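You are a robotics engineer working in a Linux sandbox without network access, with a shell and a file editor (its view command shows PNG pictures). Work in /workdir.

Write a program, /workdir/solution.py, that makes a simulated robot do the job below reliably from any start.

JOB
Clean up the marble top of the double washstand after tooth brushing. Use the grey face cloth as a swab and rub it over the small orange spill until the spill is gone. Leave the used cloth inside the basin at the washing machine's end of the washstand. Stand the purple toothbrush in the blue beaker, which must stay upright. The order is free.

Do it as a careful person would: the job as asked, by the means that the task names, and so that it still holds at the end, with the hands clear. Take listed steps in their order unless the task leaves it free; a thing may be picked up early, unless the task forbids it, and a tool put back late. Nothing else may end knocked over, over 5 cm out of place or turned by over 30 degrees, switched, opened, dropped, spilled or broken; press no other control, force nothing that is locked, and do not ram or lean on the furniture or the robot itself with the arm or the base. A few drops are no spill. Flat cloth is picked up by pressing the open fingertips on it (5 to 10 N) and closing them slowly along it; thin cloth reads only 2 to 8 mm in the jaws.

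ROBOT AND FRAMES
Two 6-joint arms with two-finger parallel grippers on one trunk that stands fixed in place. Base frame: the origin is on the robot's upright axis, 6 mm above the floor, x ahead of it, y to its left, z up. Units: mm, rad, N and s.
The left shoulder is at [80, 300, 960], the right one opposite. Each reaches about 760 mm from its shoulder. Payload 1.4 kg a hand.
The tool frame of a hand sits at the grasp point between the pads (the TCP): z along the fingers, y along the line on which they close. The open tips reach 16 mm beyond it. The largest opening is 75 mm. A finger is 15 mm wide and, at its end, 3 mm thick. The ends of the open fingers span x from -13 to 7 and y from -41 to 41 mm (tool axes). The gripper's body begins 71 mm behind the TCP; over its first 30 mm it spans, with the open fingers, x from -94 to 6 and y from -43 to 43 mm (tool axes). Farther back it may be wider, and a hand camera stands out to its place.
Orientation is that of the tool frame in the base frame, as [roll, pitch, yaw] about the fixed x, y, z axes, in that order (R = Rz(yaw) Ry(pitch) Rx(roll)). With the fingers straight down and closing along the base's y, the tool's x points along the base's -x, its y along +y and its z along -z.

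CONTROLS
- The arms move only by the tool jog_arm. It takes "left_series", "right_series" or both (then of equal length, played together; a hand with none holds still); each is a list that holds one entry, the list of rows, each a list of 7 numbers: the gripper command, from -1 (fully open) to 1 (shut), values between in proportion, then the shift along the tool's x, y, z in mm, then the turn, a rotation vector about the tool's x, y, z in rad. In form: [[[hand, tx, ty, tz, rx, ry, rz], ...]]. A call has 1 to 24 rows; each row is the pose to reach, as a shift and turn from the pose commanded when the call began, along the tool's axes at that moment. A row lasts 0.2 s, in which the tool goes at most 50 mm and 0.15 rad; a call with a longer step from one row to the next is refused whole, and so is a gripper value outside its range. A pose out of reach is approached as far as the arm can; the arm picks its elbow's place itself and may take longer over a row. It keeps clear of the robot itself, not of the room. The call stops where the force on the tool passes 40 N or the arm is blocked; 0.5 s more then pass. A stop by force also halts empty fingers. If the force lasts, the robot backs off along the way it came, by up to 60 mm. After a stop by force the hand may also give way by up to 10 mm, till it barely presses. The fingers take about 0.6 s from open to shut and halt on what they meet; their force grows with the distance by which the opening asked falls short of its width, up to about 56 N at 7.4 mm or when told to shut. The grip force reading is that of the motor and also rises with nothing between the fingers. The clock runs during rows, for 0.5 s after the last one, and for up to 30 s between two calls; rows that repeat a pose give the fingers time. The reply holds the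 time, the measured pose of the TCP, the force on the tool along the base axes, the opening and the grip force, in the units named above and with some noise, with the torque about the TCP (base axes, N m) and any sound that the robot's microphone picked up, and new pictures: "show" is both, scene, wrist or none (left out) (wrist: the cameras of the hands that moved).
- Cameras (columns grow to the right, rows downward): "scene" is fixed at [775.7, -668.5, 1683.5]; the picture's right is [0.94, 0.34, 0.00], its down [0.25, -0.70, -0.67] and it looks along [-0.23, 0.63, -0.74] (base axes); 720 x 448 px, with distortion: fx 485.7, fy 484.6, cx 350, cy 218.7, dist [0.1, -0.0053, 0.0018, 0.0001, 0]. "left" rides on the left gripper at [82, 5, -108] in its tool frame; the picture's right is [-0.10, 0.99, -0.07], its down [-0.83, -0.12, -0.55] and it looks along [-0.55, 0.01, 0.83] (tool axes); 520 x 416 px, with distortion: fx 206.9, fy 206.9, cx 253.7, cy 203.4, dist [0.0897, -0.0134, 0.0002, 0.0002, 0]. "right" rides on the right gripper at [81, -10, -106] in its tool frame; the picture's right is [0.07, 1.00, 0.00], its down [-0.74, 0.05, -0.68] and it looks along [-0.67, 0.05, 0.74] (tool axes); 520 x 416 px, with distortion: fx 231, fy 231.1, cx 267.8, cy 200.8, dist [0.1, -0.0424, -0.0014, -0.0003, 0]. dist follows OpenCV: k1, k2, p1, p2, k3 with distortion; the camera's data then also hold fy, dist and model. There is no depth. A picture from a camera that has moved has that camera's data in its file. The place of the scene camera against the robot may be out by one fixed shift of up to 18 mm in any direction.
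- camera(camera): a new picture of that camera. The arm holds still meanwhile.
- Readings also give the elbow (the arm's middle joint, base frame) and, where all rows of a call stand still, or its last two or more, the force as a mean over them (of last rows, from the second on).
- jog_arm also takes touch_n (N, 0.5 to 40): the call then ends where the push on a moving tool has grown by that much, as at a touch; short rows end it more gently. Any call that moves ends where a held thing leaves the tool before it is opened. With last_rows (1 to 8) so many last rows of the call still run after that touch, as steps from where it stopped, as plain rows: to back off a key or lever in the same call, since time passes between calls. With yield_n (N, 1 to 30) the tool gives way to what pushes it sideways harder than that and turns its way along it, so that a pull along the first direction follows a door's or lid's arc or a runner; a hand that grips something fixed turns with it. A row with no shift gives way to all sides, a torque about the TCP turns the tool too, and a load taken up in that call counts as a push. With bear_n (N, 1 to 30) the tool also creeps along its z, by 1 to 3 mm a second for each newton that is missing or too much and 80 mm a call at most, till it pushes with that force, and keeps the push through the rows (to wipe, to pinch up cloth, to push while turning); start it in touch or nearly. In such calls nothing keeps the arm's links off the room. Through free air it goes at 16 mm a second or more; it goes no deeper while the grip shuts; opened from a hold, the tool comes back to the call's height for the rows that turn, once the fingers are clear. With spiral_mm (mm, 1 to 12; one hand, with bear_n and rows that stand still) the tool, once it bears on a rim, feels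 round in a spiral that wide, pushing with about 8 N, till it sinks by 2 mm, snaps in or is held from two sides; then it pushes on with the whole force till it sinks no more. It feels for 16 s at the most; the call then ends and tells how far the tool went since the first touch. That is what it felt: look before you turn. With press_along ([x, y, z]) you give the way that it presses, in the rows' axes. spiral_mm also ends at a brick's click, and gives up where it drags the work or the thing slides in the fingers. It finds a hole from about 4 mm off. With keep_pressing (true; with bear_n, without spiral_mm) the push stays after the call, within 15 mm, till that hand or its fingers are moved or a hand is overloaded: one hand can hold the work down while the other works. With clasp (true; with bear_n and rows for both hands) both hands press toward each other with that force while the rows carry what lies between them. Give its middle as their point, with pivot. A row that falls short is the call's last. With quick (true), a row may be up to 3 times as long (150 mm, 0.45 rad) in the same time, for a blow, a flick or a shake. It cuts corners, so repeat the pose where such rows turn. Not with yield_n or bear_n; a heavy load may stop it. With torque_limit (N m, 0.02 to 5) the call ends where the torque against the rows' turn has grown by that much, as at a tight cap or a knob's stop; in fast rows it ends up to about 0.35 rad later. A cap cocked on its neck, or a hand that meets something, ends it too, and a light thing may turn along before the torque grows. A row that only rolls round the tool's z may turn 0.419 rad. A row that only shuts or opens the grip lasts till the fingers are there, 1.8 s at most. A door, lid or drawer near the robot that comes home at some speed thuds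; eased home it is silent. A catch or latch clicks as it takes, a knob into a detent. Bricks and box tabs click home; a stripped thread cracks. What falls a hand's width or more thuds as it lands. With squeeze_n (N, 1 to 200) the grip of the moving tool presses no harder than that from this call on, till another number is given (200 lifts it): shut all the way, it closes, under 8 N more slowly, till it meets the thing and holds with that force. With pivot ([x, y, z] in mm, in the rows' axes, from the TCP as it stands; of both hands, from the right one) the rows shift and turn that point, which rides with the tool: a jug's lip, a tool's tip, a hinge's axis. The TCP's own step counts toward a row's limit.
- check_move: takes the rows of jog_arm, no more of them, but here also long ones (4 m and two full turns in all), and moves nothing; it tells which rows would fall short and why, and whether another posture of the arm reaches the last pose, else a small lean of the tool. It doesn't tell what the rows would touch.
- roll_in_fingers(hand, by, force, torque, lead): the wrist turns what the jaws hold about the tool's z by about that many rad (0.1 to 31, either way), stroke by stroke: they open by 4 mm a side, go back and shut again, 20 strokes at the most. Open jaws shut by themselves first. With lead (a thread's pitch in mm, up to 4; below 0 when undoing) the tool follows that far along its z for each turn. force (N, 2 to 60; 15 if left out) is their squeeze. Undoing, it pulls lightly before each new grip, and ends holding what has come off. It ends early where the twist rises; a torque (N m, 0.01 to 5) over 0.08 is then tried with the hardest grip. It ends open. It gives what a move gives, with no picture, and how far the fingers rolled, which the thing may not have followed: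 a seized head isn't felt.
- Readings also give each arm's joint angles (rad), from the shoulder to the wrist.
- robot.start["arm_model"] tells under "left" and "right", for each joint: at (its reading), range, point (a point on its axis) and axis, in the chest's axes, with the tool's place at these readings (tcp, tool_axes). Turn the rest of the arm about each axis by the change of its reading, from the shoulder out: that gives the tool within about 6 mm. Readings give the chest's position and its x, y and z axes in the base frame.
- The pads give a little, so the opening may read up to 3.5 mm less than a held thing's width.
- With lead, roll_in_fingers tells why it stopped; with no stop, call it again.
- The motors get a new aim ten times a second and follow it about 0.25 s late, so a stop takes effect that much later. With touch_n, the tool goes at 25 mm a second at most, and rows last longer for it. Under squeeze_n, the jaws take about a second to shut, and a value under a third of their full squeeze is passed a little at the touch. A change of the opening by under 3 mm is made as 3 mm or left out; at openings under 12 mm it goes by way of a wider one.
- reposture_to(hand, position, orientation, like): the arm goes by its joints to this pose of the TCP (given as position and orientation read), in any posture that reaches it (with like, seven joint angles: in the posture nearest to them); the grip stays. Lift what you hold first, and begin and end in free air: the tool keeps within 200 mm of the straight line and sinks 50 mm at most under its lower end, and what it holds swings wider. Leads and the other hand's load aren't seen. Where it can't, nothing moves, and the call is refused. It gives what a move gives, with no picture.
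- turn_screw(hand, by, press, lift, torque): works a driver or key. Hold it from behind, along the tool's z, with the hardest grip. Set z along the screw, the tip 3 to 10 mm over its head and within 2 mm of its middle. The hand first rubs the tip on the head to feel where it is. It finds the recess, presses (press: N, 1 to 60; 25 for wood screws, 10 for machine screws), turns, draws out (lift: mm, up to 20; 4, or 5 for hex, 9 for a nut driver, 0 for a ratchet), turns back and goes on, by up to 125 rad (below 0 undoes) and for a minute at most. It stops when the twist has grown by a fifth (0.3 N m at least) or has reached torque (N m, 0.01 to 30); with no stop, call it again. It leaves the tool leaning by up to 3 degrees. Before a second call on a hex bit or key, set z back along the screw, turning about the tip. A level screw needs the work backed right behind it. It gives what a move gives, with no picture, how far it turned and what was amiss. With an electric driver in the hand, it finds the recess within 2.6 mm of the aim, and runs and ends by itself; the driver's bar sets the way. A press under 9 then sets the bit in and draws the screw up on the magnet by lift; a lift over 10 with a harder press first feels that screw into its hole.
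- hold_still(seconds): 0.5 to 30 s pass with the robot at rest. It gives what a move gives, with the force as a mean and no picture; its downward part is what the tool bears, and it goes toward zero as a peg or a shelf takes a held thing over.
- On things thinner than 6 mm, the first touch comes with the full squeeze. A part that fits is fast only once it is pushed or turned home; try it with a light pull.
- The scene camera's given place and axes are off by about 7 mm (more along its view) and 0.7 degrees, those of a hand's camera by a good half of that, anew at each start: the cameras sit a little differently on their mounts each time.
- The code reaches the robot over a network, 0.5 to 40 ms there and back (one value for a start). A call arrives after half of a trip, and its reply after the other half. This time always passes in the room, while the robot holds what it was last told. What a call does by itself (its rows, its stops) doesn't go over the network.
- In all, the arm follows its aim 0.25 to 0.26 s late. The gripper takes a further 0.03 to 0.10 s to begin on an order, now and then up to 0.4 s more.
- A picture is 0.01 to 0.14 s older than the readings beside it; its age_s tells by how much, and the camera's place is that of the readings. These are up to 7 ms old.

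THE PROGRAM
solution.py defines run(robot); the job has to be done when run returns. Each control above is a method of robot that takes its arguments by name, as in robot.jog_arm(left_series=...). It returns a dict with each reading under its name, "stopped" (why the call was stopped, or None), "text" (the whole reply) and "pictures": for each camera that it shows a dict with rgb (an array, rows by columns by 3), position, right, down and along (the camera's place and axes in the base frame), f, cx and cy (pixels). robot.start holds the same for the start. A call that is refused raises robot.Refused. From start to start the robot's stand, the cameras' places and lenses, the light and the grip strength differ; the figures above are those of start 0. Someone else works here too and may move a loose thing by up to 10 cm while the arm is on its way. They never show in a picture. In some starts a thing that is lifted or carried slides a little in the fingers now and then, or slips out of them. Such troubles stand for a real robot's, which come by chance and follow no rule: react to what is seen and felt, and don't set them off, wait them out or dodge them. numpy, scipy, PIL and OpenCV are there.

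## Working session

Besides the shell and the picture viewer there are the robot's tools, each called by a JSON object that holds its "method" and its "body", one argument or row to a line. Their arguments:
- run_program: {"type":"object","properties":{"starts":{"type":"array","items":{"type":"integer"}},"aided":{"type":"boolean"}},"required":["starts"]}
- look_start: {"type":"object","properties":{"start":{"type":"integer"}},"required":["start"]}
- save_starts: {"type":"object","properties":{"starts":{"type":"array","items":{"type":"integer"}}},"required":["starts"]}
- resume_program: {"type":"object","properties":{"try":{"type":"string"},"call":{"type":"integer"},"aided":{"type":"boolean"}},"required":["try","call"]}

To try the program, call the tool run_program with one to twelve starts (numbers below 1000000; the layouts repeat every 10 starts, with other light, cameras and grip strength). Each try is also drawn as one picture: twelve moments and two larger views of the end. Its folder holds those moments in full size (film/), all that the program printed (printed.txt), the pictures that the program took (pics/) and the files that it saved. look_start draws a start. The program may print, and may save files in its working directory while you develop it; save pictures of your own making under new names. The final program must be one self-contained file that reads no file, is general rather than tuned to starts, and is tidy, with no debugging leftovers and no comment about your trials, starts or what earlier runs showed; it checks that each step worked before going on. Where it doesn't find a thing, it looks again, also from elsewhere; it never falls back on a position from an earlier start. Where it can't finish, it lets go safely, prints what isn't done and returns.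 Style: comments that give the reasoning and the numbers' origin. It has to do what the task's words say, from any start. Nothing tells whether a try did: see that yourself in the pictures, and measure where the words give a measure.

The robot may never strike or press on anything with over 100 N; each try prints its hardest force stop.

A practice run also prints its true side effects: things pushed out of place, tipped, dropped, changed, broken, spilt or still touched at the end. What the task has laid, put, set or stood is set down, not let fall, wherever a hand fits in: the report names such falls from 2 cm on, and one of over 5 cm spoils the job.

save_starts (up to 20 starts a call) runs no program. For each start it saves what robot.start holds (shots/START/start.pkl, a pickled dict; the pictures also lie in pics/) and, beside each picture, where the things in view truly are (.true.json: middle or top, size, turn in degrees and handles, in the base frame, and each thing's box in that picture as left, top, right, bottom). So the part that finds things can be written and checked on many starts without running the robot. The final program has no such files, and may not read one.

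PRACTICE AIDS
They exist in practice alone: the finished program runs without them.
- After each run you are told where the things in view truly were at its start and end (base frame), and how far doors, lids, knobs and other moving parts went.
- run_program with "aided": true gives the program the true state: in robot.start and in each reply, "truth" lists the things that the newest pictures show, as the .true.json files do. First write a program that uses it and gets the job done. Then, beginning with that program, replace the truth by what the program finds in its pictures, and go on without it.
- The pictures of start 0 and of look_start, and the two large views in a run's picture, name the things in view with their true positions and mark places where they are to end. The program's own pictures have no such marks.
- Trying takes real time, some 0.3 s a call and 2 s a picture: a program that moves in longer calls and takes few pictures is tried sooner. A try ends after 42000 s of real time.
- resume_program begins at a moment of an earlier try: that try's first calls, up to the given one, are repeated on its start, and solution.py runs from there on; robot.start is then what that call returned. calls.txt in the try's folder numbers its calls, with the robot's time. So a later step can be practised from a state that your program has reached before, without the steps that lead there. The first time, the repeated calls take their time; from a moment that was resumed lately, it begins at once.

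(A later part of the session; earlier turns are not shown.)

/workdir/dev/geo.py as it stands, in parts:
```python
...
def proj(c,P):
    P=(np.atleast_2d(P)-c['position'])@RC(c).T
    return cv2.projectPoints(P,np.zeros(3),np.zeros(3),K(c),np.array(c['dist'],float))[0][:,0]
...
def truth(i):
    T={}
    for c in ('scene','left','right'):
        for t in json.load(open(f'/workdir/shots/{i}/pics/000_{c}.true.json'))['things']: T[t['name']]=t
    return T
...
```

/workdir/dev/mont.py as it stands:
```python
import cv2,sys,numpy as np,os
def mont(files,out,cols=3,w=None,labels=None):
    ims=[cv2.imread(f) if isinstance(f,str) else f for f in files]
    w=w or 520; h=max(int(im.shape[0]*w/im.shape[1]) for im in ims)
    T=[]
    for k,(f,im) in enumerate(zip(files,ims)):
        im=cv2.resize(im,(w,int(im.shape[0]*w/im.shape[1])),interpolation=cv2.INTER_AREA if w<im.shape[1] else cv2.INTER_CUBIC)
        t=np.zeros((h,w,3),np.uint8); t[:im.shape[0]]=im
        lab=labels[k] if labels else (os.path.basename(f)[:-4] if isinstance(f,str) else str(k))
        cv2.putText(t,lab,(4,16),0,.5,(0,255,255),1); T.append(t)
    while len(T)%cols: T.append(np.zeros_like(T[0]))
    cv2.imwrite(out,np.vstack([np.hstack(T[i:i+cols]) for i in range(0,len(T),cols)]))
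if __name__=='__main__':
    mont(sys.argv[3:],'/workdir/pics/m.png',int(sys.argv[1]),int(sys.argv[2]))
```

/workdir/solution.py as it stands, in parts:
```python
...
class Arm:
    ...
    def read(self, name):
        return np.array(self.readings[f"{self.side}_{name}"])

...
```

View /workdir/pics/m.png

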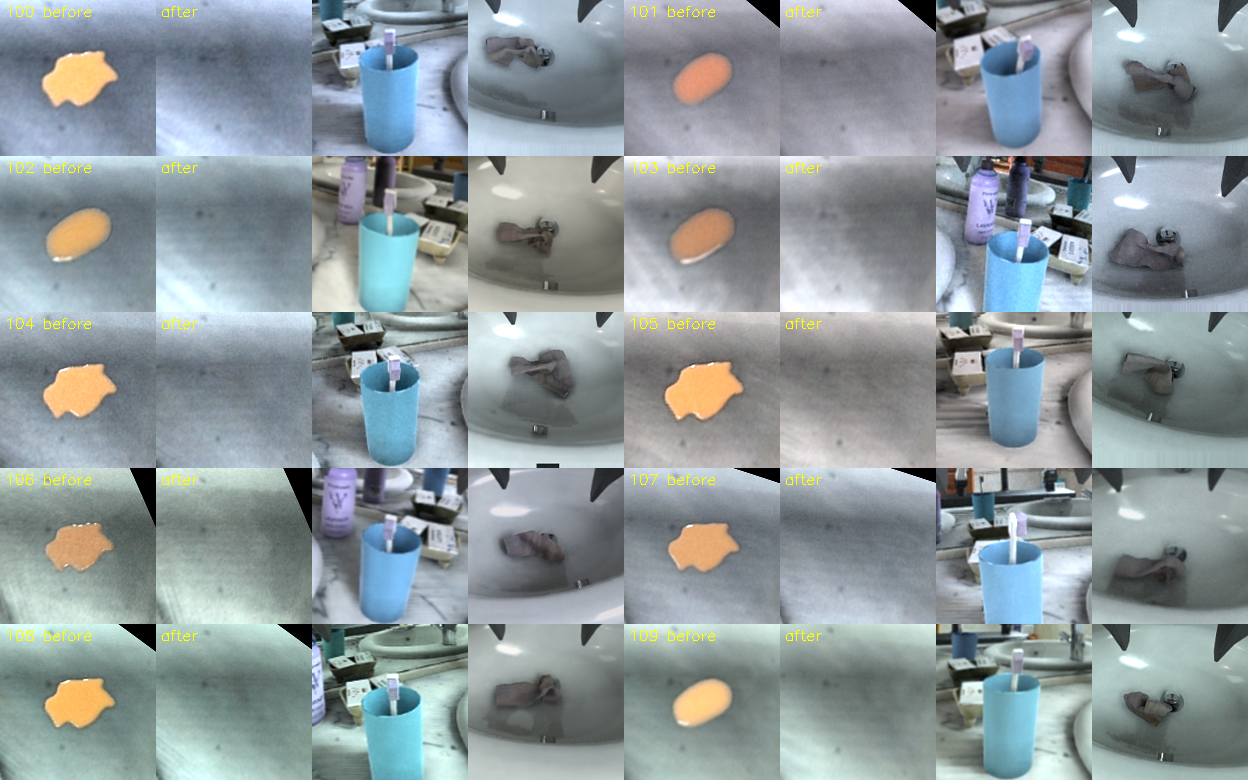

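{"method": "run_program", "body": {
  "starts": [48210,73921,15532,90443,26754,61865,37976,84087,52198,19309,700013,812347]
}}

```text
start 48210: the program ran to its end; ended at 174 s after 116 calls; force stops 0; side effects: none; picture: runs/023_start48210/film.png
truly, at the start (base frame, mm): grey face cloth middle [441.0, -315.0, 862.0], its own corners [[398.0, -251.0, 824.0], [398.0, -382.0, 823.0], [509.0, -373.0, 871.0], [502.0, -244.0, 871.0]], 75% lying open; right basin top [654.0, -308.0, 738.0], turned -87.0 degrees; toothbrush middle [410.0, 174.0, 867.0], turned -89.0 degrees; rinsing beaker middle [739.0, 83.0, 912.0], turned -72.0 degrees; right basin stopper middle [674.0, -307.0, 751.0], slid to 15.0 (shut 0.0, open 15.0); top vanity drawer middle [576.0, 68.0, 745.0], slid to 0.0 (shut 0.0, open 336.0); left basin stopper middle [637.0, 462.0, 751.0], slid to 15.0 (shut 0.0, open 15.0); right basin tap lever middle [806.0, -322.0, 1000.0], turned to -0.0 degrees (shut 0.0, open 28.0)
truly, at the end (base frame, mm): grey face cloth middle [645.0, -261.0, 751.0], its own corners [[664.0, -355.0, 737.0], [666.0, -279.0, 744.0], [600.0, -186.0, 760.0], [574.0, -255.0, 759.0]], 64% lying open; right basin top [654.0, -308.0, 738.0], turned -87.0 degrees; toothbrush middle [717.0, 92.0, 943.0], turned 158.0 degrees; rinsing beaker middle [739.0, 83.0, 912.0], turned -72.0 degrees
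truly, parts that move: right basin stopper slides from 0 (shut) to 15 (open) mm: 15 at the start, 15 to 15 on the way, 15 at the end; top vanity drawer slides from 0 (shut) to 336 (open) mm: 0 at the start, 0 to 0 on the way, 0 at the end; left basin stopper slides from 0 (shut) to 15 (open) mm: 15 at the start, 15 to 15 on the way, 15 at the end; right basin tap lever turns from 0 (shut) to 28 (open) degrees: -0 at the start, -0 to -0 on the way, -0 at the end; second vanity drawer slides from 0 (shut) to 336 (open) mm: 0 at the start, 0 to 0 on the way, 0 at the end; left basin tap lever turns from 0 (shut) to 28 (open) degrees: -0 at the start, -0 to -0 on the way, -0 at the end; lavender soap pump slides from 0 (shut) to 12 (open) mm: -0 at the start, -0 to -0 on the way, -0 at the end; left basin tap head turns from -60 (shut) to 60 (open) degrees: 58 at the start, 58 to 58 on the way, 58 at the end

start 73921: the program ran to its end; ended at 161 s after 113 calls; force stops 0; side effects: none; picture: runs/023_start73921/film.png
truly, at the start (base frame, mm): grey face cloth middle [377.0, -242.0, 876.0], its own corners [[332.0, -180.0, 838.0], [335.0, -310.0, 837.0], [447.0, -299.0, 885.0], [436.0, -170.0, 886.0]], 75% lying open; right basin top [589.0, -229.0, 753.0], turned -86.0 degrees; toothbrush middle [339.0, 228.0, 882.0], turned -79.0 degrees; rinsing beaker middle [671.0, 153.0, 926.0], turned -80.0 degrees; right basin stopper middle [609.0, -228.0, 765.0], slid to 15.0 (shut 0.0, open 15.0); left basin stopper middle [551.0, 540.0, 765.0], slid to 15.0 (shut 0.0, open 15.0)
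truly, at the end (base frame, mm): grey face cloth middle [593.0, -181.0, 766.0], its own corners [[608.0, -249.0, 748.0], [631.0, -197.0, 751.0], [595.0, -104.0, 769.0], [557.0, -139.0, 761.0]], 32% lying open; right basin top [589.0, -229.0, 753.0], turned -86.0 degrees; toothbrush middle [647.0, 153.0, 957.0], turned 179.0 degrees; rinsing beaker middle [671.0, 153.0, 926.0], turned -80.0 degrees; top vanity drawer middle [501.0, 145.0, 759.0], slid to 0.0 (shut 0.0, open 336.0)
truly, parts that move: right basin stopper slides from 0 (shut) to 15 (open) mm: 15 at the start, 15 to 15 on the way, 15 at the end; left basin stopper slides from 0 (shut) to 15 (open) mm: 15 at the start, 15 to 15 on the way, 15 at the end; top vanity drawer slides from 0 (shut) to 336 (open) mm: 0 at the start, 0 to 0 on the way, 0 at the end; right basin tap lever turns from 0 (shut) to 28 (open) degrees: -0 at the start, -0 to -0 on the way, -0 at the end; second vanity drawer slides from 0 (shut) to 336 (open) mm: 0 at the start, 0 to 0 on the way, 0 at the end; right basin tap head turns from -60 (shut) to 60 (open) degrees: 22 at the start, 22 to 22 on the way, 22 at the end; lavender soap pump slides from 0 (shut) to 12 (open) mm: -0 at the start, -0 to -0 on the way, -0 at the end; left basin tap lever turns from 0 (shut) to 28 (open) degrees: -0 at the start, -0 to -0 on the way, -0 at the end

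start 15532: the program ran to its end; ended at 168 s after 119 calls; force stops 0; side effects: none; picture: runs/023_start15532/film.png
truly, at the start (base frame, mm): grey face cloth middle [429.0, -365.0, 863.0], its own corners [[391.0, -299.0, 825.0], [381.0, -429.0, 824.0], [493.0, -429.0, 872.0], [496.0, -300.0, 872.0]], 75% lying open; right basin top [642.0, -375.0, 739.0], turned -92.0 degrees; toothbrush middle [436.0, 103.0, 868.0], turned -87.0 degrees; rinsing beaker middle [754.0, -19.0, 913.0], turned -93.0 degrees; right basin stopper middle [662.0, -375.0, 752.0], slid to 15.0 (shut 0.0, open 15.0); left basin stopper middle [683.0, 394.0, 752.0], slid to 15.0 (shut 0.0, open 15.0); top vanity drawer middle [592.0, 6.0, 746.0], slid to 0.0 (shut 0.0, open 336.0); right basin tap lever middle [793.0, -400.0, 1001.0], turned to -0.0 degrees (shut 0.0, open 28.0)
truly, at the end (base frame, mm): grey face cloth middle [627.0, -329.0, 750.0], its own corners [[626.0, -398.0, 738.0], [635.0, -385.0, 736.0], [635.0, -265.0, 750.0], [614.0, -302.0, 749.0]], 29% lying open; right basin top [642.0, -375.0, 739.0], turned -92.0 degrees; toothbrush middle [733.0, -29.0, 943.0], turned -157.0 degrees; rinsing beaker middle [754.0, -19.0, 913.0], turned -94.0 degrees
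truly, parts that move: right basin stopper slides from 0 (shut) to 15 (open) mm: 15 at the start, 15 to 15 on the way, 15 at the end; left basin stopper slides from 0 (shut) to 15 (open) mm: 15 at the start, 15 to 15 on the way, 15 at the end; top vanity drawer slides from 0 (shut) to 336 (open) mm: 0 at the start, 0 to 0 on the way, 0 at the end; right basin tap lever turns from 0 (shut) to 28 (open) degrees: -0 at the start, -0 to -0 on the way, -0 at the end; left basin tap lever turns from 0 (shut) to 28 (open) degrees: -0 at the start, -0 to -0 on the way, -0 at the end; second vanity drawer slides from 0 (shut) to 336 (open) mm: 0 at the start, 0 to 0 on the way, 0 at the end; lavender soap pump slides from 0 (shut) to 12 (open) mm: -0 at the start, -0 to -0 on the way, -0 at the end; right basin tap head turns from -60 (shut) to 60 (open) degrees: 22 at the start, 22 to 22 on the way, 22 at the end

start 90443: the program ran to its end; ended at 174 s after 111 calls; force stops 0; side effects: none; picture: runs/023_start90443/film.png
truly, at the start (base frame, mm): grey face cloth middle [388.0, -477.0, 877.0], its own corners [[353.0, -410.0, 839.0], [337.0, -539.0, 838.0], [449.0, -544.0, 886.0], [457.0, -415.0, 886.0]], 75% lying open; right basin top [600.0, -496.0, 753.0], turned -94.0 degrees; toothbrush middle [427.0, 29.0, 882.0], turned -85.0 degrees; rinsing beaker middle [724.0, -119.0, 927.0], turned -111.0 degrees; top vanity drawer middle [568.0, -114.0, 760.0], slid to 0.0 (shut 0.0, open 336.0); left basin stopper middle [676.0, 270.0, 766.0], slid to 15.0 (shut 0.0, open 15.0); right basin stopper middle [620.0, -498.0, 766.0], slid to 15.0 (shut 0.0, open 15.0); second vanity drawer middle [558.0, -113.0, 577.0], slid to 0.0 (shut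 0.0, open 336.0)
truly, at the end (base frame, mm): grey face cloth middle [589.0, -448.0, 769.0], its own corners [[559.0, -520.0, 756.0], [551.0, -495.0, 757.0], [661.0, -398.0, 767.0], [550.0, -399.0, 769.0]], 43% lying open; right basin top [600.0, -496.0, 753.0], turned -94.0 degrees; toothbrush middle [701.0, -124.0, 957.0], turned -173.0 degrees; rinsing beaker middle [724.0, -119.0, 927.0], turned -111.0 degrees
truly, parts that move: top vanity drawer slides from 0 (shut) to 336 (open) mm: 0 at the start, 0 to 0 on the way, 0 at the end; left basin stopper slides from 0 (shut) to 15 (open) mm: 15 at the start, 15 to 15 on the way, 15 at the end; right basin stopper slides from 0 (shut) to 15 (open) mm: 15 at the start, 15 to 15 on the way, 15 at the end; second vanity drawer slides from 0 (shut) to 336 (open) mm: 0 at the start, 0 to 0 on the way, 0 at the end; left basin tap lever turns from 0 (shut) to 28 (open) degrees: -0 at the start, -0 to -0 on the way, -0 at the end; lavender soap pump slides from 0 (shut) to 12 (open) mm: -0 at the start, -0 to -0 on the way, -0 at the end; right basin tap lever turns from 0 (shut) to 28 (open) degrees: -0 at the start, -0 to -0 on the way, -0 at the end; right basin tap head turns from -60 (shut) to 60 (open) degrees: 22 at the start, 22 to 22 on the way, 22 at the end

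start 26754: the program ran to its end; ended at 160 s after 115 calls; force stops 0; side effects: none; picture: runs/023_start26754/film.png
truly, at the start (base frame, mm): grey face cloth middle [378.0, -247.0, 873.0], its own corners [[335.0, -184.0, 834.0], [333.0, -314.0, 834.0], [445.0, -307.0, 881.0], [439.0, -178.0, 882.0]], 75% lying open; right basin top [590.0, -243.0, 749.0], turned -88.0 degrees; toothbrush middle [352.0, 238.0, 878.0], turned -90.0 degrees; rinsing beaker middle [678.0, 157.0, 923.0], turned -99.0 degrees; top vanity drawer middle [515.0, 134.0, 756.0], slid to 0.0 (shut 0.0, open 336.0); right basin stopper middle [610.0, -242.0, 761.0], slid to 15.0 (shut 0.0, open 15.0); second vanity drawer middle [506.0, 134.0, 572.0], slid to 0.0 (shut 0.0, open 336.0)
truly, at the end (base frame, mm): grey face cloth middle [590.0, -202.0, 765.0], its own corners [[588.0, -251.0, 746.0], [636.0, -230.0, 760.0], [559.0, -146.0, 759.0], [553.0, -182.0, 752.0]], 31% lying open; right basin top [590.0, -243.0, 749.0], turned -88.0 degrees; toothbrush middle [654.0, 162.0, 953.0], turned 171.0 degrees; rinsing beaker middle [678.0, 157.0, 923.0], turned -99.0 degrees; top vanity drawer middle [515.0, 134.0, 756.0], slid to 0.0 (shut 0.0, open 336.0)
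truly, parts that move: top vanity drawer slides from 0 (shut) to 336 (open) mm: 0 at the start, 0 to 0 on the way, 0 at the end; right basin stopper slides from 0 (shut) to 15 (open) mm: 15 at the start, 15 to 15 on the way, 15 at the end; second vanity drawer slides from 0 (shut) to 336 (open) mm: 0 at the start, 0 to 0 on the way, 0 at the end; right basin tap lever turns from 0 (shut) to 28 (open) degrees: -0 at the start, -0 to -0 on the way, -0 at the end; left basin tap lever turns from 0 (shut) to 28 (open) degrees: -0 at the start, -0 to -0 on the way, -0 at the end; left basin stopper slides from 0 (shut) to 15 (open) mm: 15 at the start, 15 to 15 on the way, 15 at the end; lavender soap pump slides from 0 (shut) to 12 (open) mm: -0 at the start, -0 to -0 on the way, -0 at the end; right basin tap head turns from -60 (shut) to 60 (open) degrees: 22 at the start, 22 to 22 on the way, 22 at the end
Trouble: the toothbrush is not to be seen.

start 61865: the program ran to its end; ended at 171 s after 119 calls; force stops 0; side effects: none; picture: runs/023_start61865/film.png
truly, at the start (base frame, mm): grey face cloth middle [451.0, -275.0, 861.0], its own corners [[410.0, -211.0, 822.0], [405.0, -341.0, 822.0], [517.0, -337.0, 869.0], [515.0, -208.0, 870.0]], 75% lying open; right basin top [663.0, -277.0, 737.0], turned -89.0 degrees; toothbrush middle [441.0, 191.0, 866.0], turned -94.0 degrees; rinsing beaker middle [777.0, 84.0, 911.0], turned -101.0 degrees; top vanity drawer middle [600.0, 102.0, 744.0], slid to 0.0 (shut 0.0, open 336.0); right basin stopper middle [683.0, -277.0, 749.0], slid to 15.0 (shut 0.0, open 15.0); second vanity drawer middle [590.0, 102.0, 561.0], slid to 0.0 (shut 0.0, open 336.0); right basin tap lever middle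 [815.0, -297.0, 999.0], turned to -0.0 degrees (shut 0.0, open 28.0)
truly, at the end (base frame, mm): grey face cloth middle [657.0, -222.0, 750.0], its own corners [[643.0, -272.0, 735.0], [706.0, -280.0, 731.0], [638.0, -157.0, 755.0], [618.0, -186.0, 750.0]], 35% lying open; right basin top [663.0, -277.0, 737.0], turned -89.0 degrees; toothbrush middle [753.0, 89.0, 941.0], turned 167.0 degrees; rinsing beaker middle [777.0, 84.0, 911.0], turned -101.0 degrees
truly, parts that move: top vanity drawer slides from 0 (shut) to 336 (open) mm: 0 at the start, 0 to 0 on the way, 0 at the end; right basin stopper slides from 0 (shut) to 15 (open) mm: 15 at the start, 15 to 15 on the way, 15 at the end; second vanity drawer slides from 0 (shut) to 336 (open) mm: 0 at the start, 0 to 0 on the way, 0 at the end; right basin tap lever turns from 0 (shut) to 28 (open) degrees: -0 at the start, -0 to -0 on the way, -0 at the end; left basin tap lever turns from 0 (shut) to 28 (open) degrees: -0 at the start, -0 to -0 on the way, -0 at the end; left basin stopper slides from 0 (shut) to 15 (open) mm: 15 at the start, 15 to 15 on the way, 15 at the end; lavender soap pump slides from 0 (shut) to 12 (open) mm: -0 at the start, -0 to -0 on the way, -0 at the end; right basin tap head turns from -60 (shut) to 60 (open) degrees: 22 at the start, 22 to 22 on the way, 22 at the end

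start 37976: the program ran to its end; ended at 173 s after 112 calls; force stops 0; side effects: none; picture: runs/023_start37976/film.png
truly, at the start (base frame, mm): grey face cloth middle [386.0, -587.0, 895.0], its own corners [[399.0, -575.0, 890.0], [370.0, -653.0, 878.0], [361.0, -625.0, 876.0], [442.0, -551.0, 883.0]], 39% lying open; right basin top [593.0, -584.0, 753.0], turned -90.0 degrees; toothbrush middle [385.0, -71.0, 882.0], turned -90.0 degrees; rinsing beaker middle [705.0, -189.0, 926.0], turned -89.0 degrees; top vanity drawer middle [535.0, -204.0, 760.0], slid to 0.0 (shut 0.0, open 336.0); second vanity drawer middle [525.0, -204.0, 576.0], slid to 0.0 (shut 0.0, open 336.0); right basin stopper middle [613.0, -584.0, 765.0], slid to 15.0 (shut 0.0, open 15.0)
truly, at the end (base frame, mm): grey face cloth middle [577.0, -561.0, 771.0], its own corners [[626.0, -530.0, 757.0], [599.0, -606.0, 768.0], [578.0, -599.0, 767.0], [569.0, -495.0, 794.0]], 32% lying open; right basin top [593.0, -584.0, 753.0], turned -90.0 degrees; toothbrush middle [682.0, -191.0, 957.0], turned -172.0 degrees; rinsing beaker middle [706.0, -189.0, 926.0], turned -90.0 degrees; top vanity drawer middle [535.0, -204.0, 760.0], slid to 0.0 (shut 0.0, open 336.0)
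truly, parts that move: top vanity drawer slides from 0 (shut) to 336 (open) mm: 0 at the start, 0 to 0 on the way, 0 at the end; second vanity drawer slides from 0 (shut) to 336 (open) mm: 0 at the start, 0 to 0 on the way, 0 at the end; right basin stopper slides from 0 (shut) to 15 (open) mm: 15 at the start, 15 to 15 on the way, 15 at the end; nail lamp sixty seconds button slides from 0 (shut) to 3 (open) mm: -0 at the start, -0 to -0 on the way, -0 at the end; nail lamp thirty seconds button slides from 0 (shut) to 3 (open) mm: -0 at the start, -0 to -0 on the way, -0 at the end; left basin stopper slides from 0 (shut) to 15 (open) mm: 15 at the start, 15 to 15 on the way, 15 at the end; left basin tap lever turns from 0 (shut) to 28 (open) degrees: -0 at the start, -0 to -0 on the way, -0 at the end; lavender soap pump slides from 0 (shut) to 12 (open) mm: -0 at the start, -0 to -0 on the way, -0 at the end

start 84087: the program ran to its end; ended at 177 s after 120 calls; force stops 0; side effects: none; picture: runs/023_start84087/film.png
truly, at the start (base frame, mm): grey face cloth middle [450.0, -222.0, 860.0], its own corners [[417.0, -153.0, 822.0], [397.0, -282.0, 821.0], [508.0, -291.0, 869.0], [521.0, -162.0, 870.0]], 75% lying open; right basin top [661.0, -248.0, 737.0], turned -96.0 degrees; toothbrush middle [514.0, 272.0, 866.0], turned -81.0 degrees; rinsing beaker middle [795.0, 117.0, 910.0], turned -93.0 degrees; right basin stopper middle [681.0, -251.0, 749.0], slid to 15.0 (shut 0.0, open 15.0); top vanity drawer middle [641.0, 135.0, 743.0], slid to 0.0 (shut 0.0, open 336.0); right basin tap lever middle [810.0, -285.0, 998.0], turned to -0.0 degrees (shut 0.0, open 28.0); second vanity drawer middle [632.0, 136.0, 560.0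], slid to 0.0 (shut 0.0, open 336.0)
truly, at the end (base frame, mm): grey face cloth middle [616.0, -204.0, 755.0], its own corners [[600.0, -258.0, 744.0], [651.0, -268.0, 734.0], [634.0, -123.0, 756.0], [594.0, -181.0, 755.0]], 43% lying open; right basin top [661.0, -248.0, 737.0], turned -96.0 degrees; toothbrush middle [771.0, 120.0, 941.0], turned 172.0 degrees; rinsing beaker middle [795.0, 117.0, 910.0], turned -93.0 degrees
truly, parts that move: right basin stopper slides from 0 (shut) to 15 (open) mm: 15 at the start, 15 to 15 on the way, 15 at the end; top vanity drawer slides from 0 (shut) to 336 (open) mm: 0 at the start, 0 to 0 on the way, 0 at the end; right basin tap lever turns from 0 (shut) to 28 (open) degrees: -0 at the start, -0 to -0 on the way, -0 at the end; second vanity drawer slides from 0 (shut) to 336 (open) mm: 0 at the start, 0 to 0 on the way, 0 at the end; left basin tap lever turns from 0 (shut) to 28 (open) degrees: -0 at the start, -0 to -0 on the way, -0 at the end; left basin stopper slides from 0 (shut) to 15 (open) mm: 15 at the start, 15 to 15 on the way, 15 at the end; lavender soap pump slides from 0 (shut) to 12 (open) mm: -0 at the start, -0 to -0 on the way, -0 at the end; right basin tap head turns from -60 (shut) to 60 (open) degrees: 22 at the start, 22 to 22 on the way, 22 at the end

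start 52198: the program ran to its end; ended at 174 s after 127 calls; force stops 0; side effects: none; picture: runs/023_start52198/film.png
truly, at the start (base frame, mm): grey face cloth middle [452.0, -266.0, 860.0], its own corners [[405.0, -206.0, 822.0], [412.0, -336.0, 821.0], [523.0, -321.0, 869.0], [508.0, -192.0, 869.0]], 75% lying open; right basin top [663.0, -246.0, 736.0], turned -84.0 degrees; toothbrush middle [385.0, 223.0, 865.0], turned -84.0 degrees; rinsing beaker middle [712.0, 156.0, 910.0], turned -76.0 degrees; top vanity drawer middle [562.0, 124.0, 743.0], slid to 0.0 (shut 0.0, open 336.0); right basin stopper middle [683.0, -244.0, 749.0], slid to 15.0 (shut 0.0, open 15.0); left basin stopper middle [598.0, 521.0, 749.0], slid to 15.0 (shut 0.0, open 15.0); second vanity drawer middle [552.0, 123.0, 560.0], slid to 0.0 (shut 0.0, open 336.0); left basin tap lever middle [760.0, 463.0, 998.0], turned to -0.0 degrees (shut 0.0, open 28.0); right basin tap lever middle [816.0, -251.0, 998.0], turned to -0.0 degrees (shut 0.0, open 28.0)
truly, at the end (base frame, mm): grey face cloth middle [646.0, -213.0, 748.0], its own corners [[611.0, -262.0, 741.0], [687.0, -232.0, 734.0], [638.0, -134.0, 749.0], [608.0, -231.0, 741.0]], 33% lying open; right basin top [663.0, -246.0, 736.0], turned -84.0 degrees; toothbrush middle [689.0, 162.0, 940.0], turned 169.0 degrees; rinsing beaker middle [712.0, 156.0, 910.0], turned -76.0 degrees
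truly, parts that move: top vanity drawer slides from 0 (shut) to 336 (open) mm: 0 at the start, 0 to 0 on the way, 0 at the end; right basin stopper slides from 0 (shut) to 15 (open) mm: 15 at the start, 15 to 15 on the way, 15 at the end; left basin stopper slides from 0 (shut) to 15 (open) mm: 15 at the start, 15 to 15 on the way, 15 at the end; second vanity drawer slides from 0 (shut) to 336 (open) mm: 0 at the start, 0 to 0 on the way, 0 at the end; left basin tap lever turns from 0 (shut) to 28 (open) degrees: -0 at the start, -0 to -0 on the way, -0 at the end; right basin tap lever turns from 0 (shut) to 28 (open) degrees: -0 at the start, -0 to -0 on the way, -0 at the end; left basin tap head turns from -60 (shut) to 60 (open) degrees: 58 at the start, 58 to 58 on the way, 58 at the end; lavender soap pump slides from 0 (shut) to 12 (open) mm: -0 at the start, -0 to -0 on the way, -0 at the end

start 19309: the program ran to its end; ended at 161 s after 113 calls; force stops 0; side effects: none; picture: runs/023_start19309/film.png
truly, at the start (base frame, mm): grey face cloth middle [434.0, -236.0, 879.0], its own corners [[509.0, -222.0, 890.0], [415.0, -310.0, 873.0], [427.0, -293.0, 873.0], [458.0, -167.0, 876.0]], 49% lying open; right basin top [657.0, -296.0, 748.0], turned -88.0 degrees; toothbrush middle [422.0, 206.0, 877.0], turned -90.0 degrees; rinsing beaker middle [773.0, 83.0, 922.0], turned -73.0 degrees; top vanity drawer middle [585.0, 82.0, 755.0], slid to 0.0 (shut 0.0, open 336.0); right basin stopper middle [677.0, -295.0, 760.0], slid to 15.0 (shut 0.0, open 15.0); left basin stopper middle [653.0, 474.0, 760.0], slid to 15.0 (shut 0.0, open 15.0); talc jar lid middle [552.0, -333.0, 506.0], turned -88.0 degrees
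truly, at the end (base frame, mm): grey face cloth middle [632.0, -268.0, 761.0], its own corners [[612.0, -195.0, 762.0], [665.0, -265.0, 745.0], [661.0, -266.0, 761.0], [629.0, -245.0, 749.0]], 25% lying open; right basin top [657.0, -296.0, 748.0], turned -88.0 degrees; toothbrush middle [749.0, 89.0, 952.0], turned 168.0 degrees; rinsing beaker middle [773.0, 83.0, 922.0], turned -73.0 degrees
truly, parts that move: top vanity drawer slides from 0 (shut) to 336 (open) mm: 0 at the start, 0 to 0 on the way, 0 at the end; right basin stopper slides from 0 (shut) to 15 (open) mm: 15 at the start, 15 to 15 on the way, 15 at the end; left basin stopper slides from 0 (shut) to 15 (open) mm: 15 at the start, 15 to 15 on the way, 15 at the end; left basin tap lever turns from 0 (shut) to 28 (open) degrees: -0 at the start, -0 to -0 on the way, -0 at the end; second vanity drawer slides from 0 (shut) to 336 (open) mm: 0 at the start, 0 to 0 on the way, 0 at the end; lavender soap pump slides from 0 (shut) to 12 (open) mm: -0 at the start, -0 to -0 on the way, -0 at the end; right basin tap lever turns from 0 (shut) to 28 (open) degrees: -0 at the start, -0 to -0 on the way, -0 at the end; left basin tap head turns from -60 (shut) to 60 (open) degrees: 58 at the start, 58 to 58 on the way, 58 at the end

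start 700013: the program ran to its end; ended at 202 s after 141 calls; force stops 0; side effects: none; picture: runs/023_start700013/film.png
truly, at the start (base frame, mm): grey face cloth middle [388.0, -477.0, 877.0], its own corners [[353.0, -410.0, 839.0], [337.0, -539.0, 838.0], [449.0, -544.0, 886.0], [457.0, -415.0, 886.0]], 75% lying open; right basin top [600.0, -496.0, 753.0], turned -94.0 degrees; toothbrush middle [427.0, 29.0, 882.0], turned -85.0 degrees; rinsing beaker middle [724.0, -119.0, 927.0], turned -111.0 degrees; top vanity drawer middle [568.0, -114.0, 760.0], slid to 0.0 (shut 0.0, open 336.0); right basin stopper middle [620.0, -498.0, 766.0], slid to 15.0 (shut 0.0, open 15.0); second vanity drawer middle [558.0, -113.0, 577.0], slid to 0.0 (shut 0.0, open 336.0)
truly, at the end (base frame, mm): grey face cloth middle [593.0, -465.0, 768.0], its own corners [[548.0, -512.0, 757.0], [572.0, -512.0, 753.0], [658.0, -415.0, 761.0], [546.0, -422.0, 766.0]], 36% lying open; right basin top [600.0, -496.0, 753.0], turned -94.0 degrees; toothbrush middle [704.0, -121.0, 966.0], turned -170.0 degrees; rinsing beaker middle [724.0, -119.0, 927.0], turned -111.0 degrees
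truly, parts that move: top vanity drawer slides from 0 (shut) to 336 (open) mm: 0 at the start, 0 to 0 on the way, 0 at the end; right basin stopper slides from 0 (shut) to 15 (open) mm: 15 at the start, 15 to 15 on the way, 15 at the end; second vanity drawer slides from 0 (shut) to 336 (open) mm: 0 at the start, 0 to 0 on the way, 0 at the end; left basin stopper slides from 0 (shut) to 15 (open) mm: 15 at the start, 15 to 15 on the way, 15 at the end; left basin tap lever turns from 0 (shut) to 28 (open) degrees: -0 at the start, -0 to -0 on the way, -0 at the end; lavender soap pump slides from 0 (shut) to 12 (open) mm: -0 at the start, -0 to -0 on the way, -0 at the end; right basin tap lever turns from 0 (shut) to 28 (open) degrees: -0 at the start, -0 to -0 on the way, -0 at the end; right basin tap head turns from -60 (shut) to 60 (open) degrees: 22 at the start, 22 to 22 on the way, 22 at the end
Trouble: stopped in row 4 (right hand): the held thing left the tool; the commanded pose is now the measured one.

start 812347: the program ran to its end; ended at 172 s after 118 calls; force stops 0; side effects: none; picture: runs/023_start812347/film.png
truly, at the start (base frame, mm): grey face cloth middle [450.0, -222.0, 860.0], its own corners [[417.0, -153.0, 822.0], [397.0, -282.0, 821.0], [508.0, -291.0, 869.0], [521.0, -162.0, 870.0]], 75% lying open; right basin top [661.0, -248.0, 737.0], turned -96.0 degrees; toothbrush middle [514.0, 272.0, 866.0], turned -81.0 degrees; rinsing beaker middle [795.0, 117.0, 910.0], turned -93.0 degrees; right basin stopper middle [681.0, -251.0, 749.0], slid to 15.0 (shut 0.0, open 15.0); top vanity drawer middle [641.0, 135.0, 743.0], slid to 0.0 (shut 0.0, open 336.0); right basin tap lever middle [810.0, -285.0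, 998.0], turned to -0.0 degrees (shut 0.0, open 28.0); second vanity drawer middle [632.0, 136.0, 560.0], slid to 0.0 (shut 0.0, open 336.0)
truly, at the end (base frame, mm): grey face cloth middle [632.0, -211.0, 751.0], its own corners [[654.0, -243.0, 734.0], [668.0, -276.0, 746.0], [647.0, -136.0, 749.0], [584.0, -196.0, 755.0]], 38% lying open; right basin top [661.0, -248.0, 737.0], turned -96.0 degrees; toothbrush middle [771.0, 123.0, 941.0], turned 163.0 degrees; rinsing beaker middle [795.0, 117.0, 910.0], turned -93.0 degrees
truly, parts that move: right basin stopper slides from 0 (shut) to 15 (open) mm: 15 at the start, 15 to 15 on the way, 15 at the end; top vanity drawer slides from 0 (shut) to 336 (open) mm: 0 at the start, 0 to 0 on the way, 0 at the end; right basin tap lever turns from 0 (shut) to 28 (open) degrees: -0 at the start, -0 to -0 on the way, -0 at the end; second vanity drawer slides from 0 (shut) to 336 (open) mm: 0 at the start, 0 to 0 on the way, 0 at the end; left basin tap lever turns from 0 (shut) to 28 (open) degrees: -0 at the start, -0 to -0 on the way, -0 at the end; left basin stopper slides from 0 (shut) to 15 (open) mm: 15 at the start, 15 to 15 on the way, 15 at the end; lavender soap pump slides from 0 (shut) to 12 (open) mm: -0 at the start, -0 to -0 on the way, -0 at the end; right basin tap head turns from -60 (shut) to 60 (open) degrees: 22 at the start, 22 to 22 on the way, 22 at the end
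```

```bash
cd /workdir/dev && python3 fin.py 023; ls ../runs/023_start700013 ../runs/023_start700013/film; python3 -c "
from geo import *
print(truth(3)['toothbrush'],truth(0)['toothbrush'])"
```

```text
15532 spill area 3526 mm2, orange over marble before 0.82 after 0.034
19309 spill area 2072 mm2, orange over marble before 0.82 after 0.038
26754 spill area 2829 mm2, orange over marble before 0.81 after 0.021
37976 spill area 1418 mm2, orange over marble before 0.51 after 0.021
48210 spill area 2869 mm2, orange over marble before 0.70 after 0.030
52198 spill area 2947 mm2, orange over marble before 0.91 after 0.037
61865 spill area 2352 mm2, orange over marble before 0.89 after 0.032
700013 spill area 2385 mm2, orange over marble before 0.80 after 0.026
73921 spill area 2048 mm2, orange over marble before 0.95 after 0.037
812347 spill area 1668 mm2, orange over marble before 0.68 after 0.035
84087 spill area 1611 mm2, orange over marble before 0.71 after 0.031
90443 spill area 2252 mm2, orange over marble before 0.75 after 0.036
../runs/023_start700013:
calls.txt
film
film.png
pics
printed.txt
solution.py

../runs/023_start700013/film:
00_0s.png
01_6s.png
02_29s.png
03_42s.png
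04_54s.png
05_67s.png
06_81s.png
07_92s.png
08_108s.png
09_134s.png
10_174s.png
11_202s.png
{'name': 'toothbrush', 'centre': [427.0, 29.0, 882.0], 'size': [182.0, 12.0, 16.0], 'yaw': -85.0, 'tilt': 0, 'foot_top_z': [874.0, 890.0], 'box': [452, 310, 529, 333]} {'name': 'toothbrush', 'centre': [410.0, 174.0, 867.0], 'size': [182.0, 12.0, 16.0], 'yaw': -89.0, 'tilt': 0, 'foot_top_z': [859.0, 875.0]}
```

View /workdir/pics/m.png

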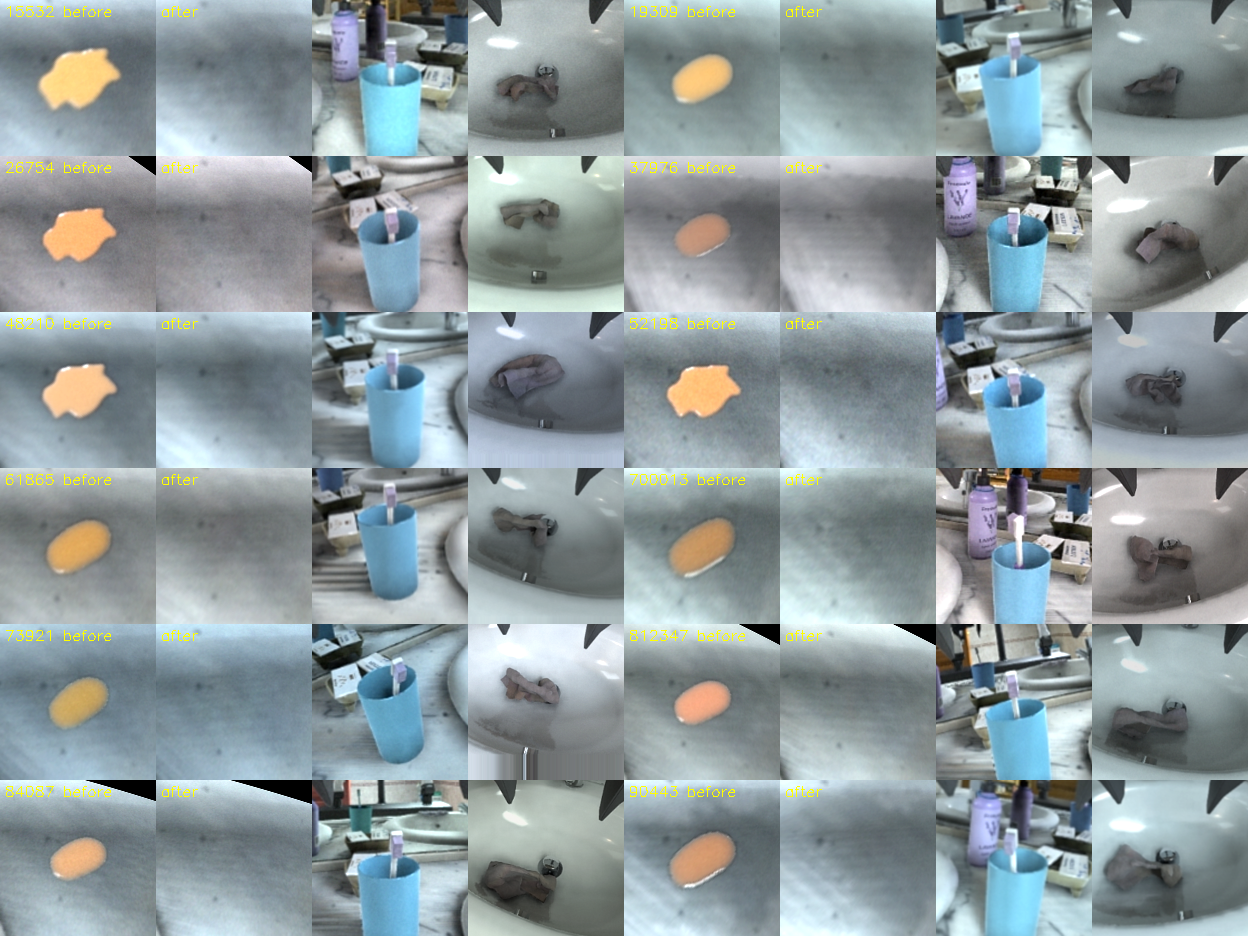

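```bash
cd /workdir/dev && cat > side.py <<'EOF'
import sys,glob,json
import numpy as np,cv2
from geo import *
from mont import mont
def load(f):
    c=json.load(open(f[:-4]+'.json')); c['position']=np.array(c['position']); c['rgb']=cv2.imread(f); return c
ims=[];lab=[]
for a in sys.argv[1:]:
    d='/workdir/runs/'+a; s=int(d.split('start')[1]); bk=np.array(truth(s%10)['rinsing beaker']['centre'])+[-15,0,45]
    fs=sorted(glob.glob(d+'/pics/*.png')); calls=[l.split() for l in open(d+'/calls.txt')]
    ks=[int(f.split('/')[-1][:3]) for f in fs]
    # the look after letting go: a hand picture followed at once by a scene picture, after 5 or more calls without one
    i=[i for i in range(4,len(fs)-1) if 'scene' not in fs[i] and 'scene' in fs[i+1] and ks[i+1]==ks[i]+1 and ks[i]-ks[i-1]>5][-1]
    for f in (fs[i-2],fs[i-1],fs[i],fs[i+2]):
        c=load(f); u,v=proj(c,bk)[0]; r=int(125*c['f']/((bk-c['position'])@c['along'])); im=cv2.resize(cv2.getRectSubPix(c['rgb'],(2*r,2*r),(float(u),float(v))),(260,260),interpolation=cv2.INTER_CUBIC)
        if 'scene' not in f: im=im[::-1,::-1]
        ims.append(np.uint8(np.clip(im*(120/np.median(im)),0,255)).copy()); lab.append(f'{s} {f.split("/")[-1]}')
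mont(ims,'/workdir/pics/m.png',4,260,lab)
EOF
python3 side.py 023_start700013 023_start90443 019_start60 022_start100
```

```text
(no output)
```

View /workdir/pics/m.png

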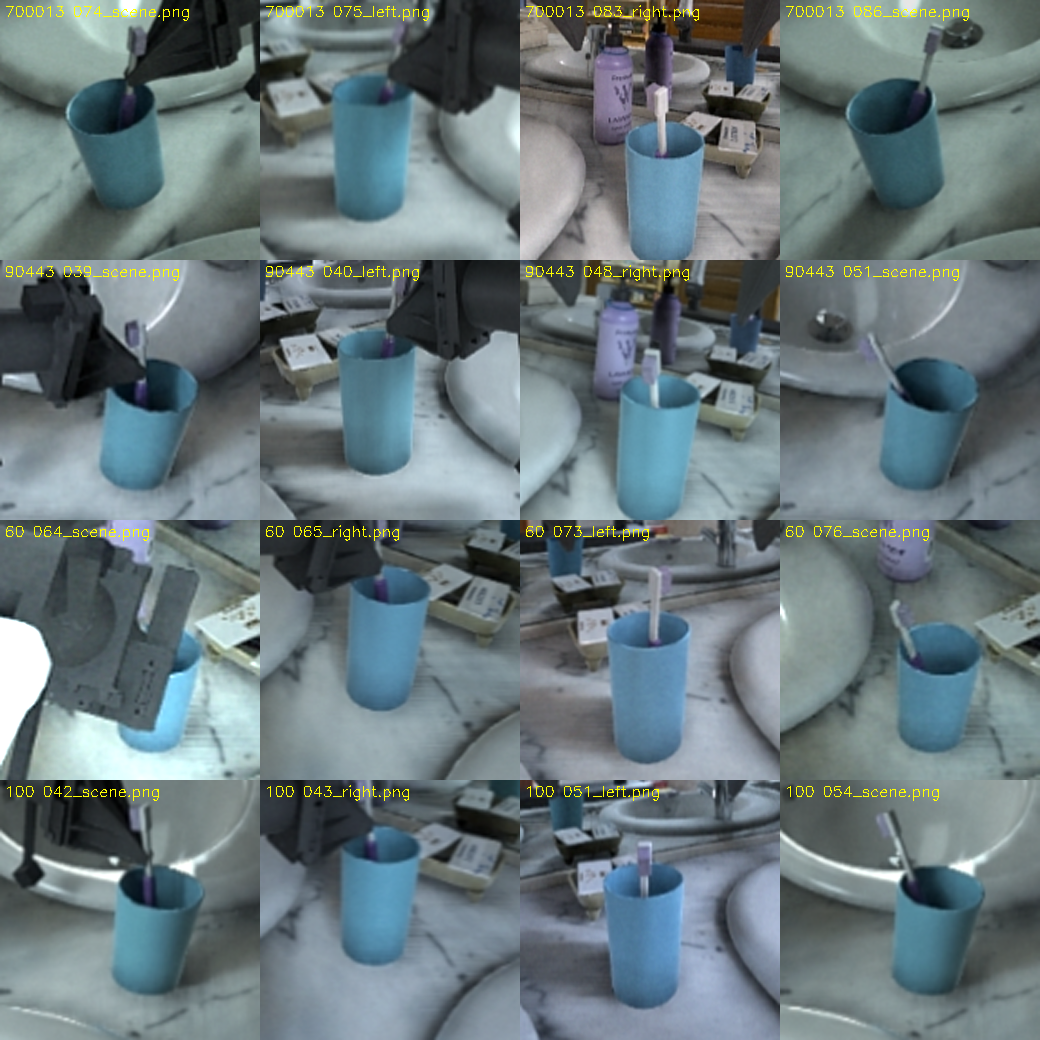

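```bash
cd /workdir && cmp solution.py runs/023_start812347/solution.py && cmp solution.py runs/022_start100/solution.py && echo same && python3 - <<'EOF'
import ast,re,collections
s=open('solution.py').read(); t=ast.parse(s)
used=collections.Counter(n.id for n in ast.walk(t) if isinstance(n,ast.Name) and isinstance(n.ctx,ast.Load))
used.update(n.attr for n in ast.walk(t) if isinstance(n,ast.Attribute) and isinstance(n.ctx,ast.Load))
names=[n.name for n in ast.walk(t) if isinstance(n,(ast.FunctionDef,ast.ClassDef))]+[n.id for n in ast.walk(t) if isinstance(n,ast.Name) and isinstance(n.ctx,ast.Store)]+[n.attr for n in ast.walk(t) if isinstance(n,ast.Attribute) and isinstance(n.ctx,ast.Store)]+[(a.asname or a.name) for n in ast.walk(t) if isinstance(n,(ast.Import,ast.ImportFrom)) for a in n.names]
print('unused:',sorted({n for n in names if not used[n]})); print('longest line',max(map(len,s.splitlines()))); print(re.findall(r'print\(.*',s))
EOF
grep -H . runs/02[23]_*/printed.txt | cut -c1-170; for d in 022_start107 023_start700013 023_start26754; do grep reposture runs/$d/calls.txt; ls runs/$d/pics | grep png | sed -n 4,16p | tr '\n' ' '; echo; done
cd dev && python3 mont.py 4 390 $(for d in 022_start107 023_start700013; do ls ../runs/$d/pics/*.png | grep -v scene | sed -n '3p;5p;6p;7p'; done) $(ls ../runs/023_start26754/pics/*.png | grep -v scene | sed -n '3,6p')
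```

```text
same
unused: ['_', '__init__', 'run']
longest line 100
['print(f"Trouble: {trouble}.")', 'print("Not done: the toothbrush is not seen standing in the beaker.")', 'print("Not done: the spill is not seen to be gone.")', 'print("Not done: the cloth is not seen in the basin.")']
runs/022_start107/printed.txt:Trouble: stopped in row 3 (left hand): the held thing left the tool; the commanded pose is now the measured one.
runs/023_start26754/printed.txt:Trouble: the toothbrush is not to be seen.
runs/023_start700013/printed.txt:Trouble: stopped in row 4 (right hand): the held thing left the tool; the commanded pose is now the measured one.
22 25.4 s reposture_to
006_scene.png 007_scene.png 009_left.png 013_left.png 015_left.png 022_left.png 029_left.png 030_scene.png 032_scene.png 033_scene.png 035_left.png 039_left.png 041_left.png 
29 29.6 s reposture_to
006_scene.png 007_scene.png 009_right.png 012_right.png 014_right.png 018_right.png 022_right.png 030_right.png 039_right.png 040_scene.png 042_scene.png 043_scene.png 045_right.png 
006_scene.png 007_scene.png 009_left.png 011_left.png 015_scene.png 016_scene.png 018_left.png 020_left.png 029_left.png 034_scene.png 036_right.png 039_scene.png 041_right.png 
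```

View /workdir/pics/m.png

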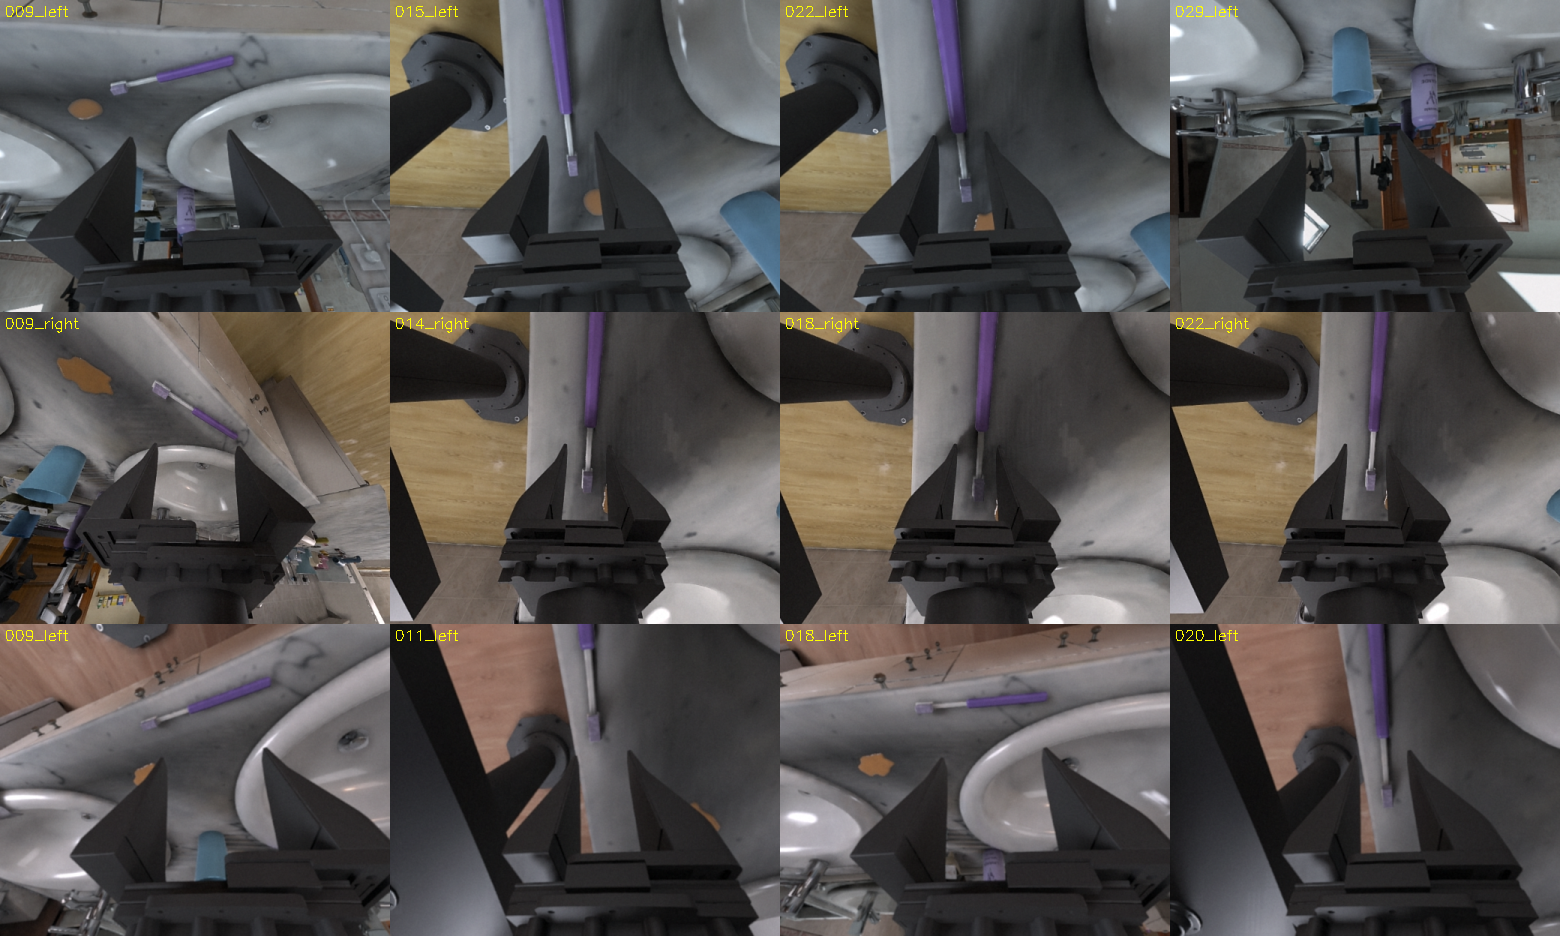

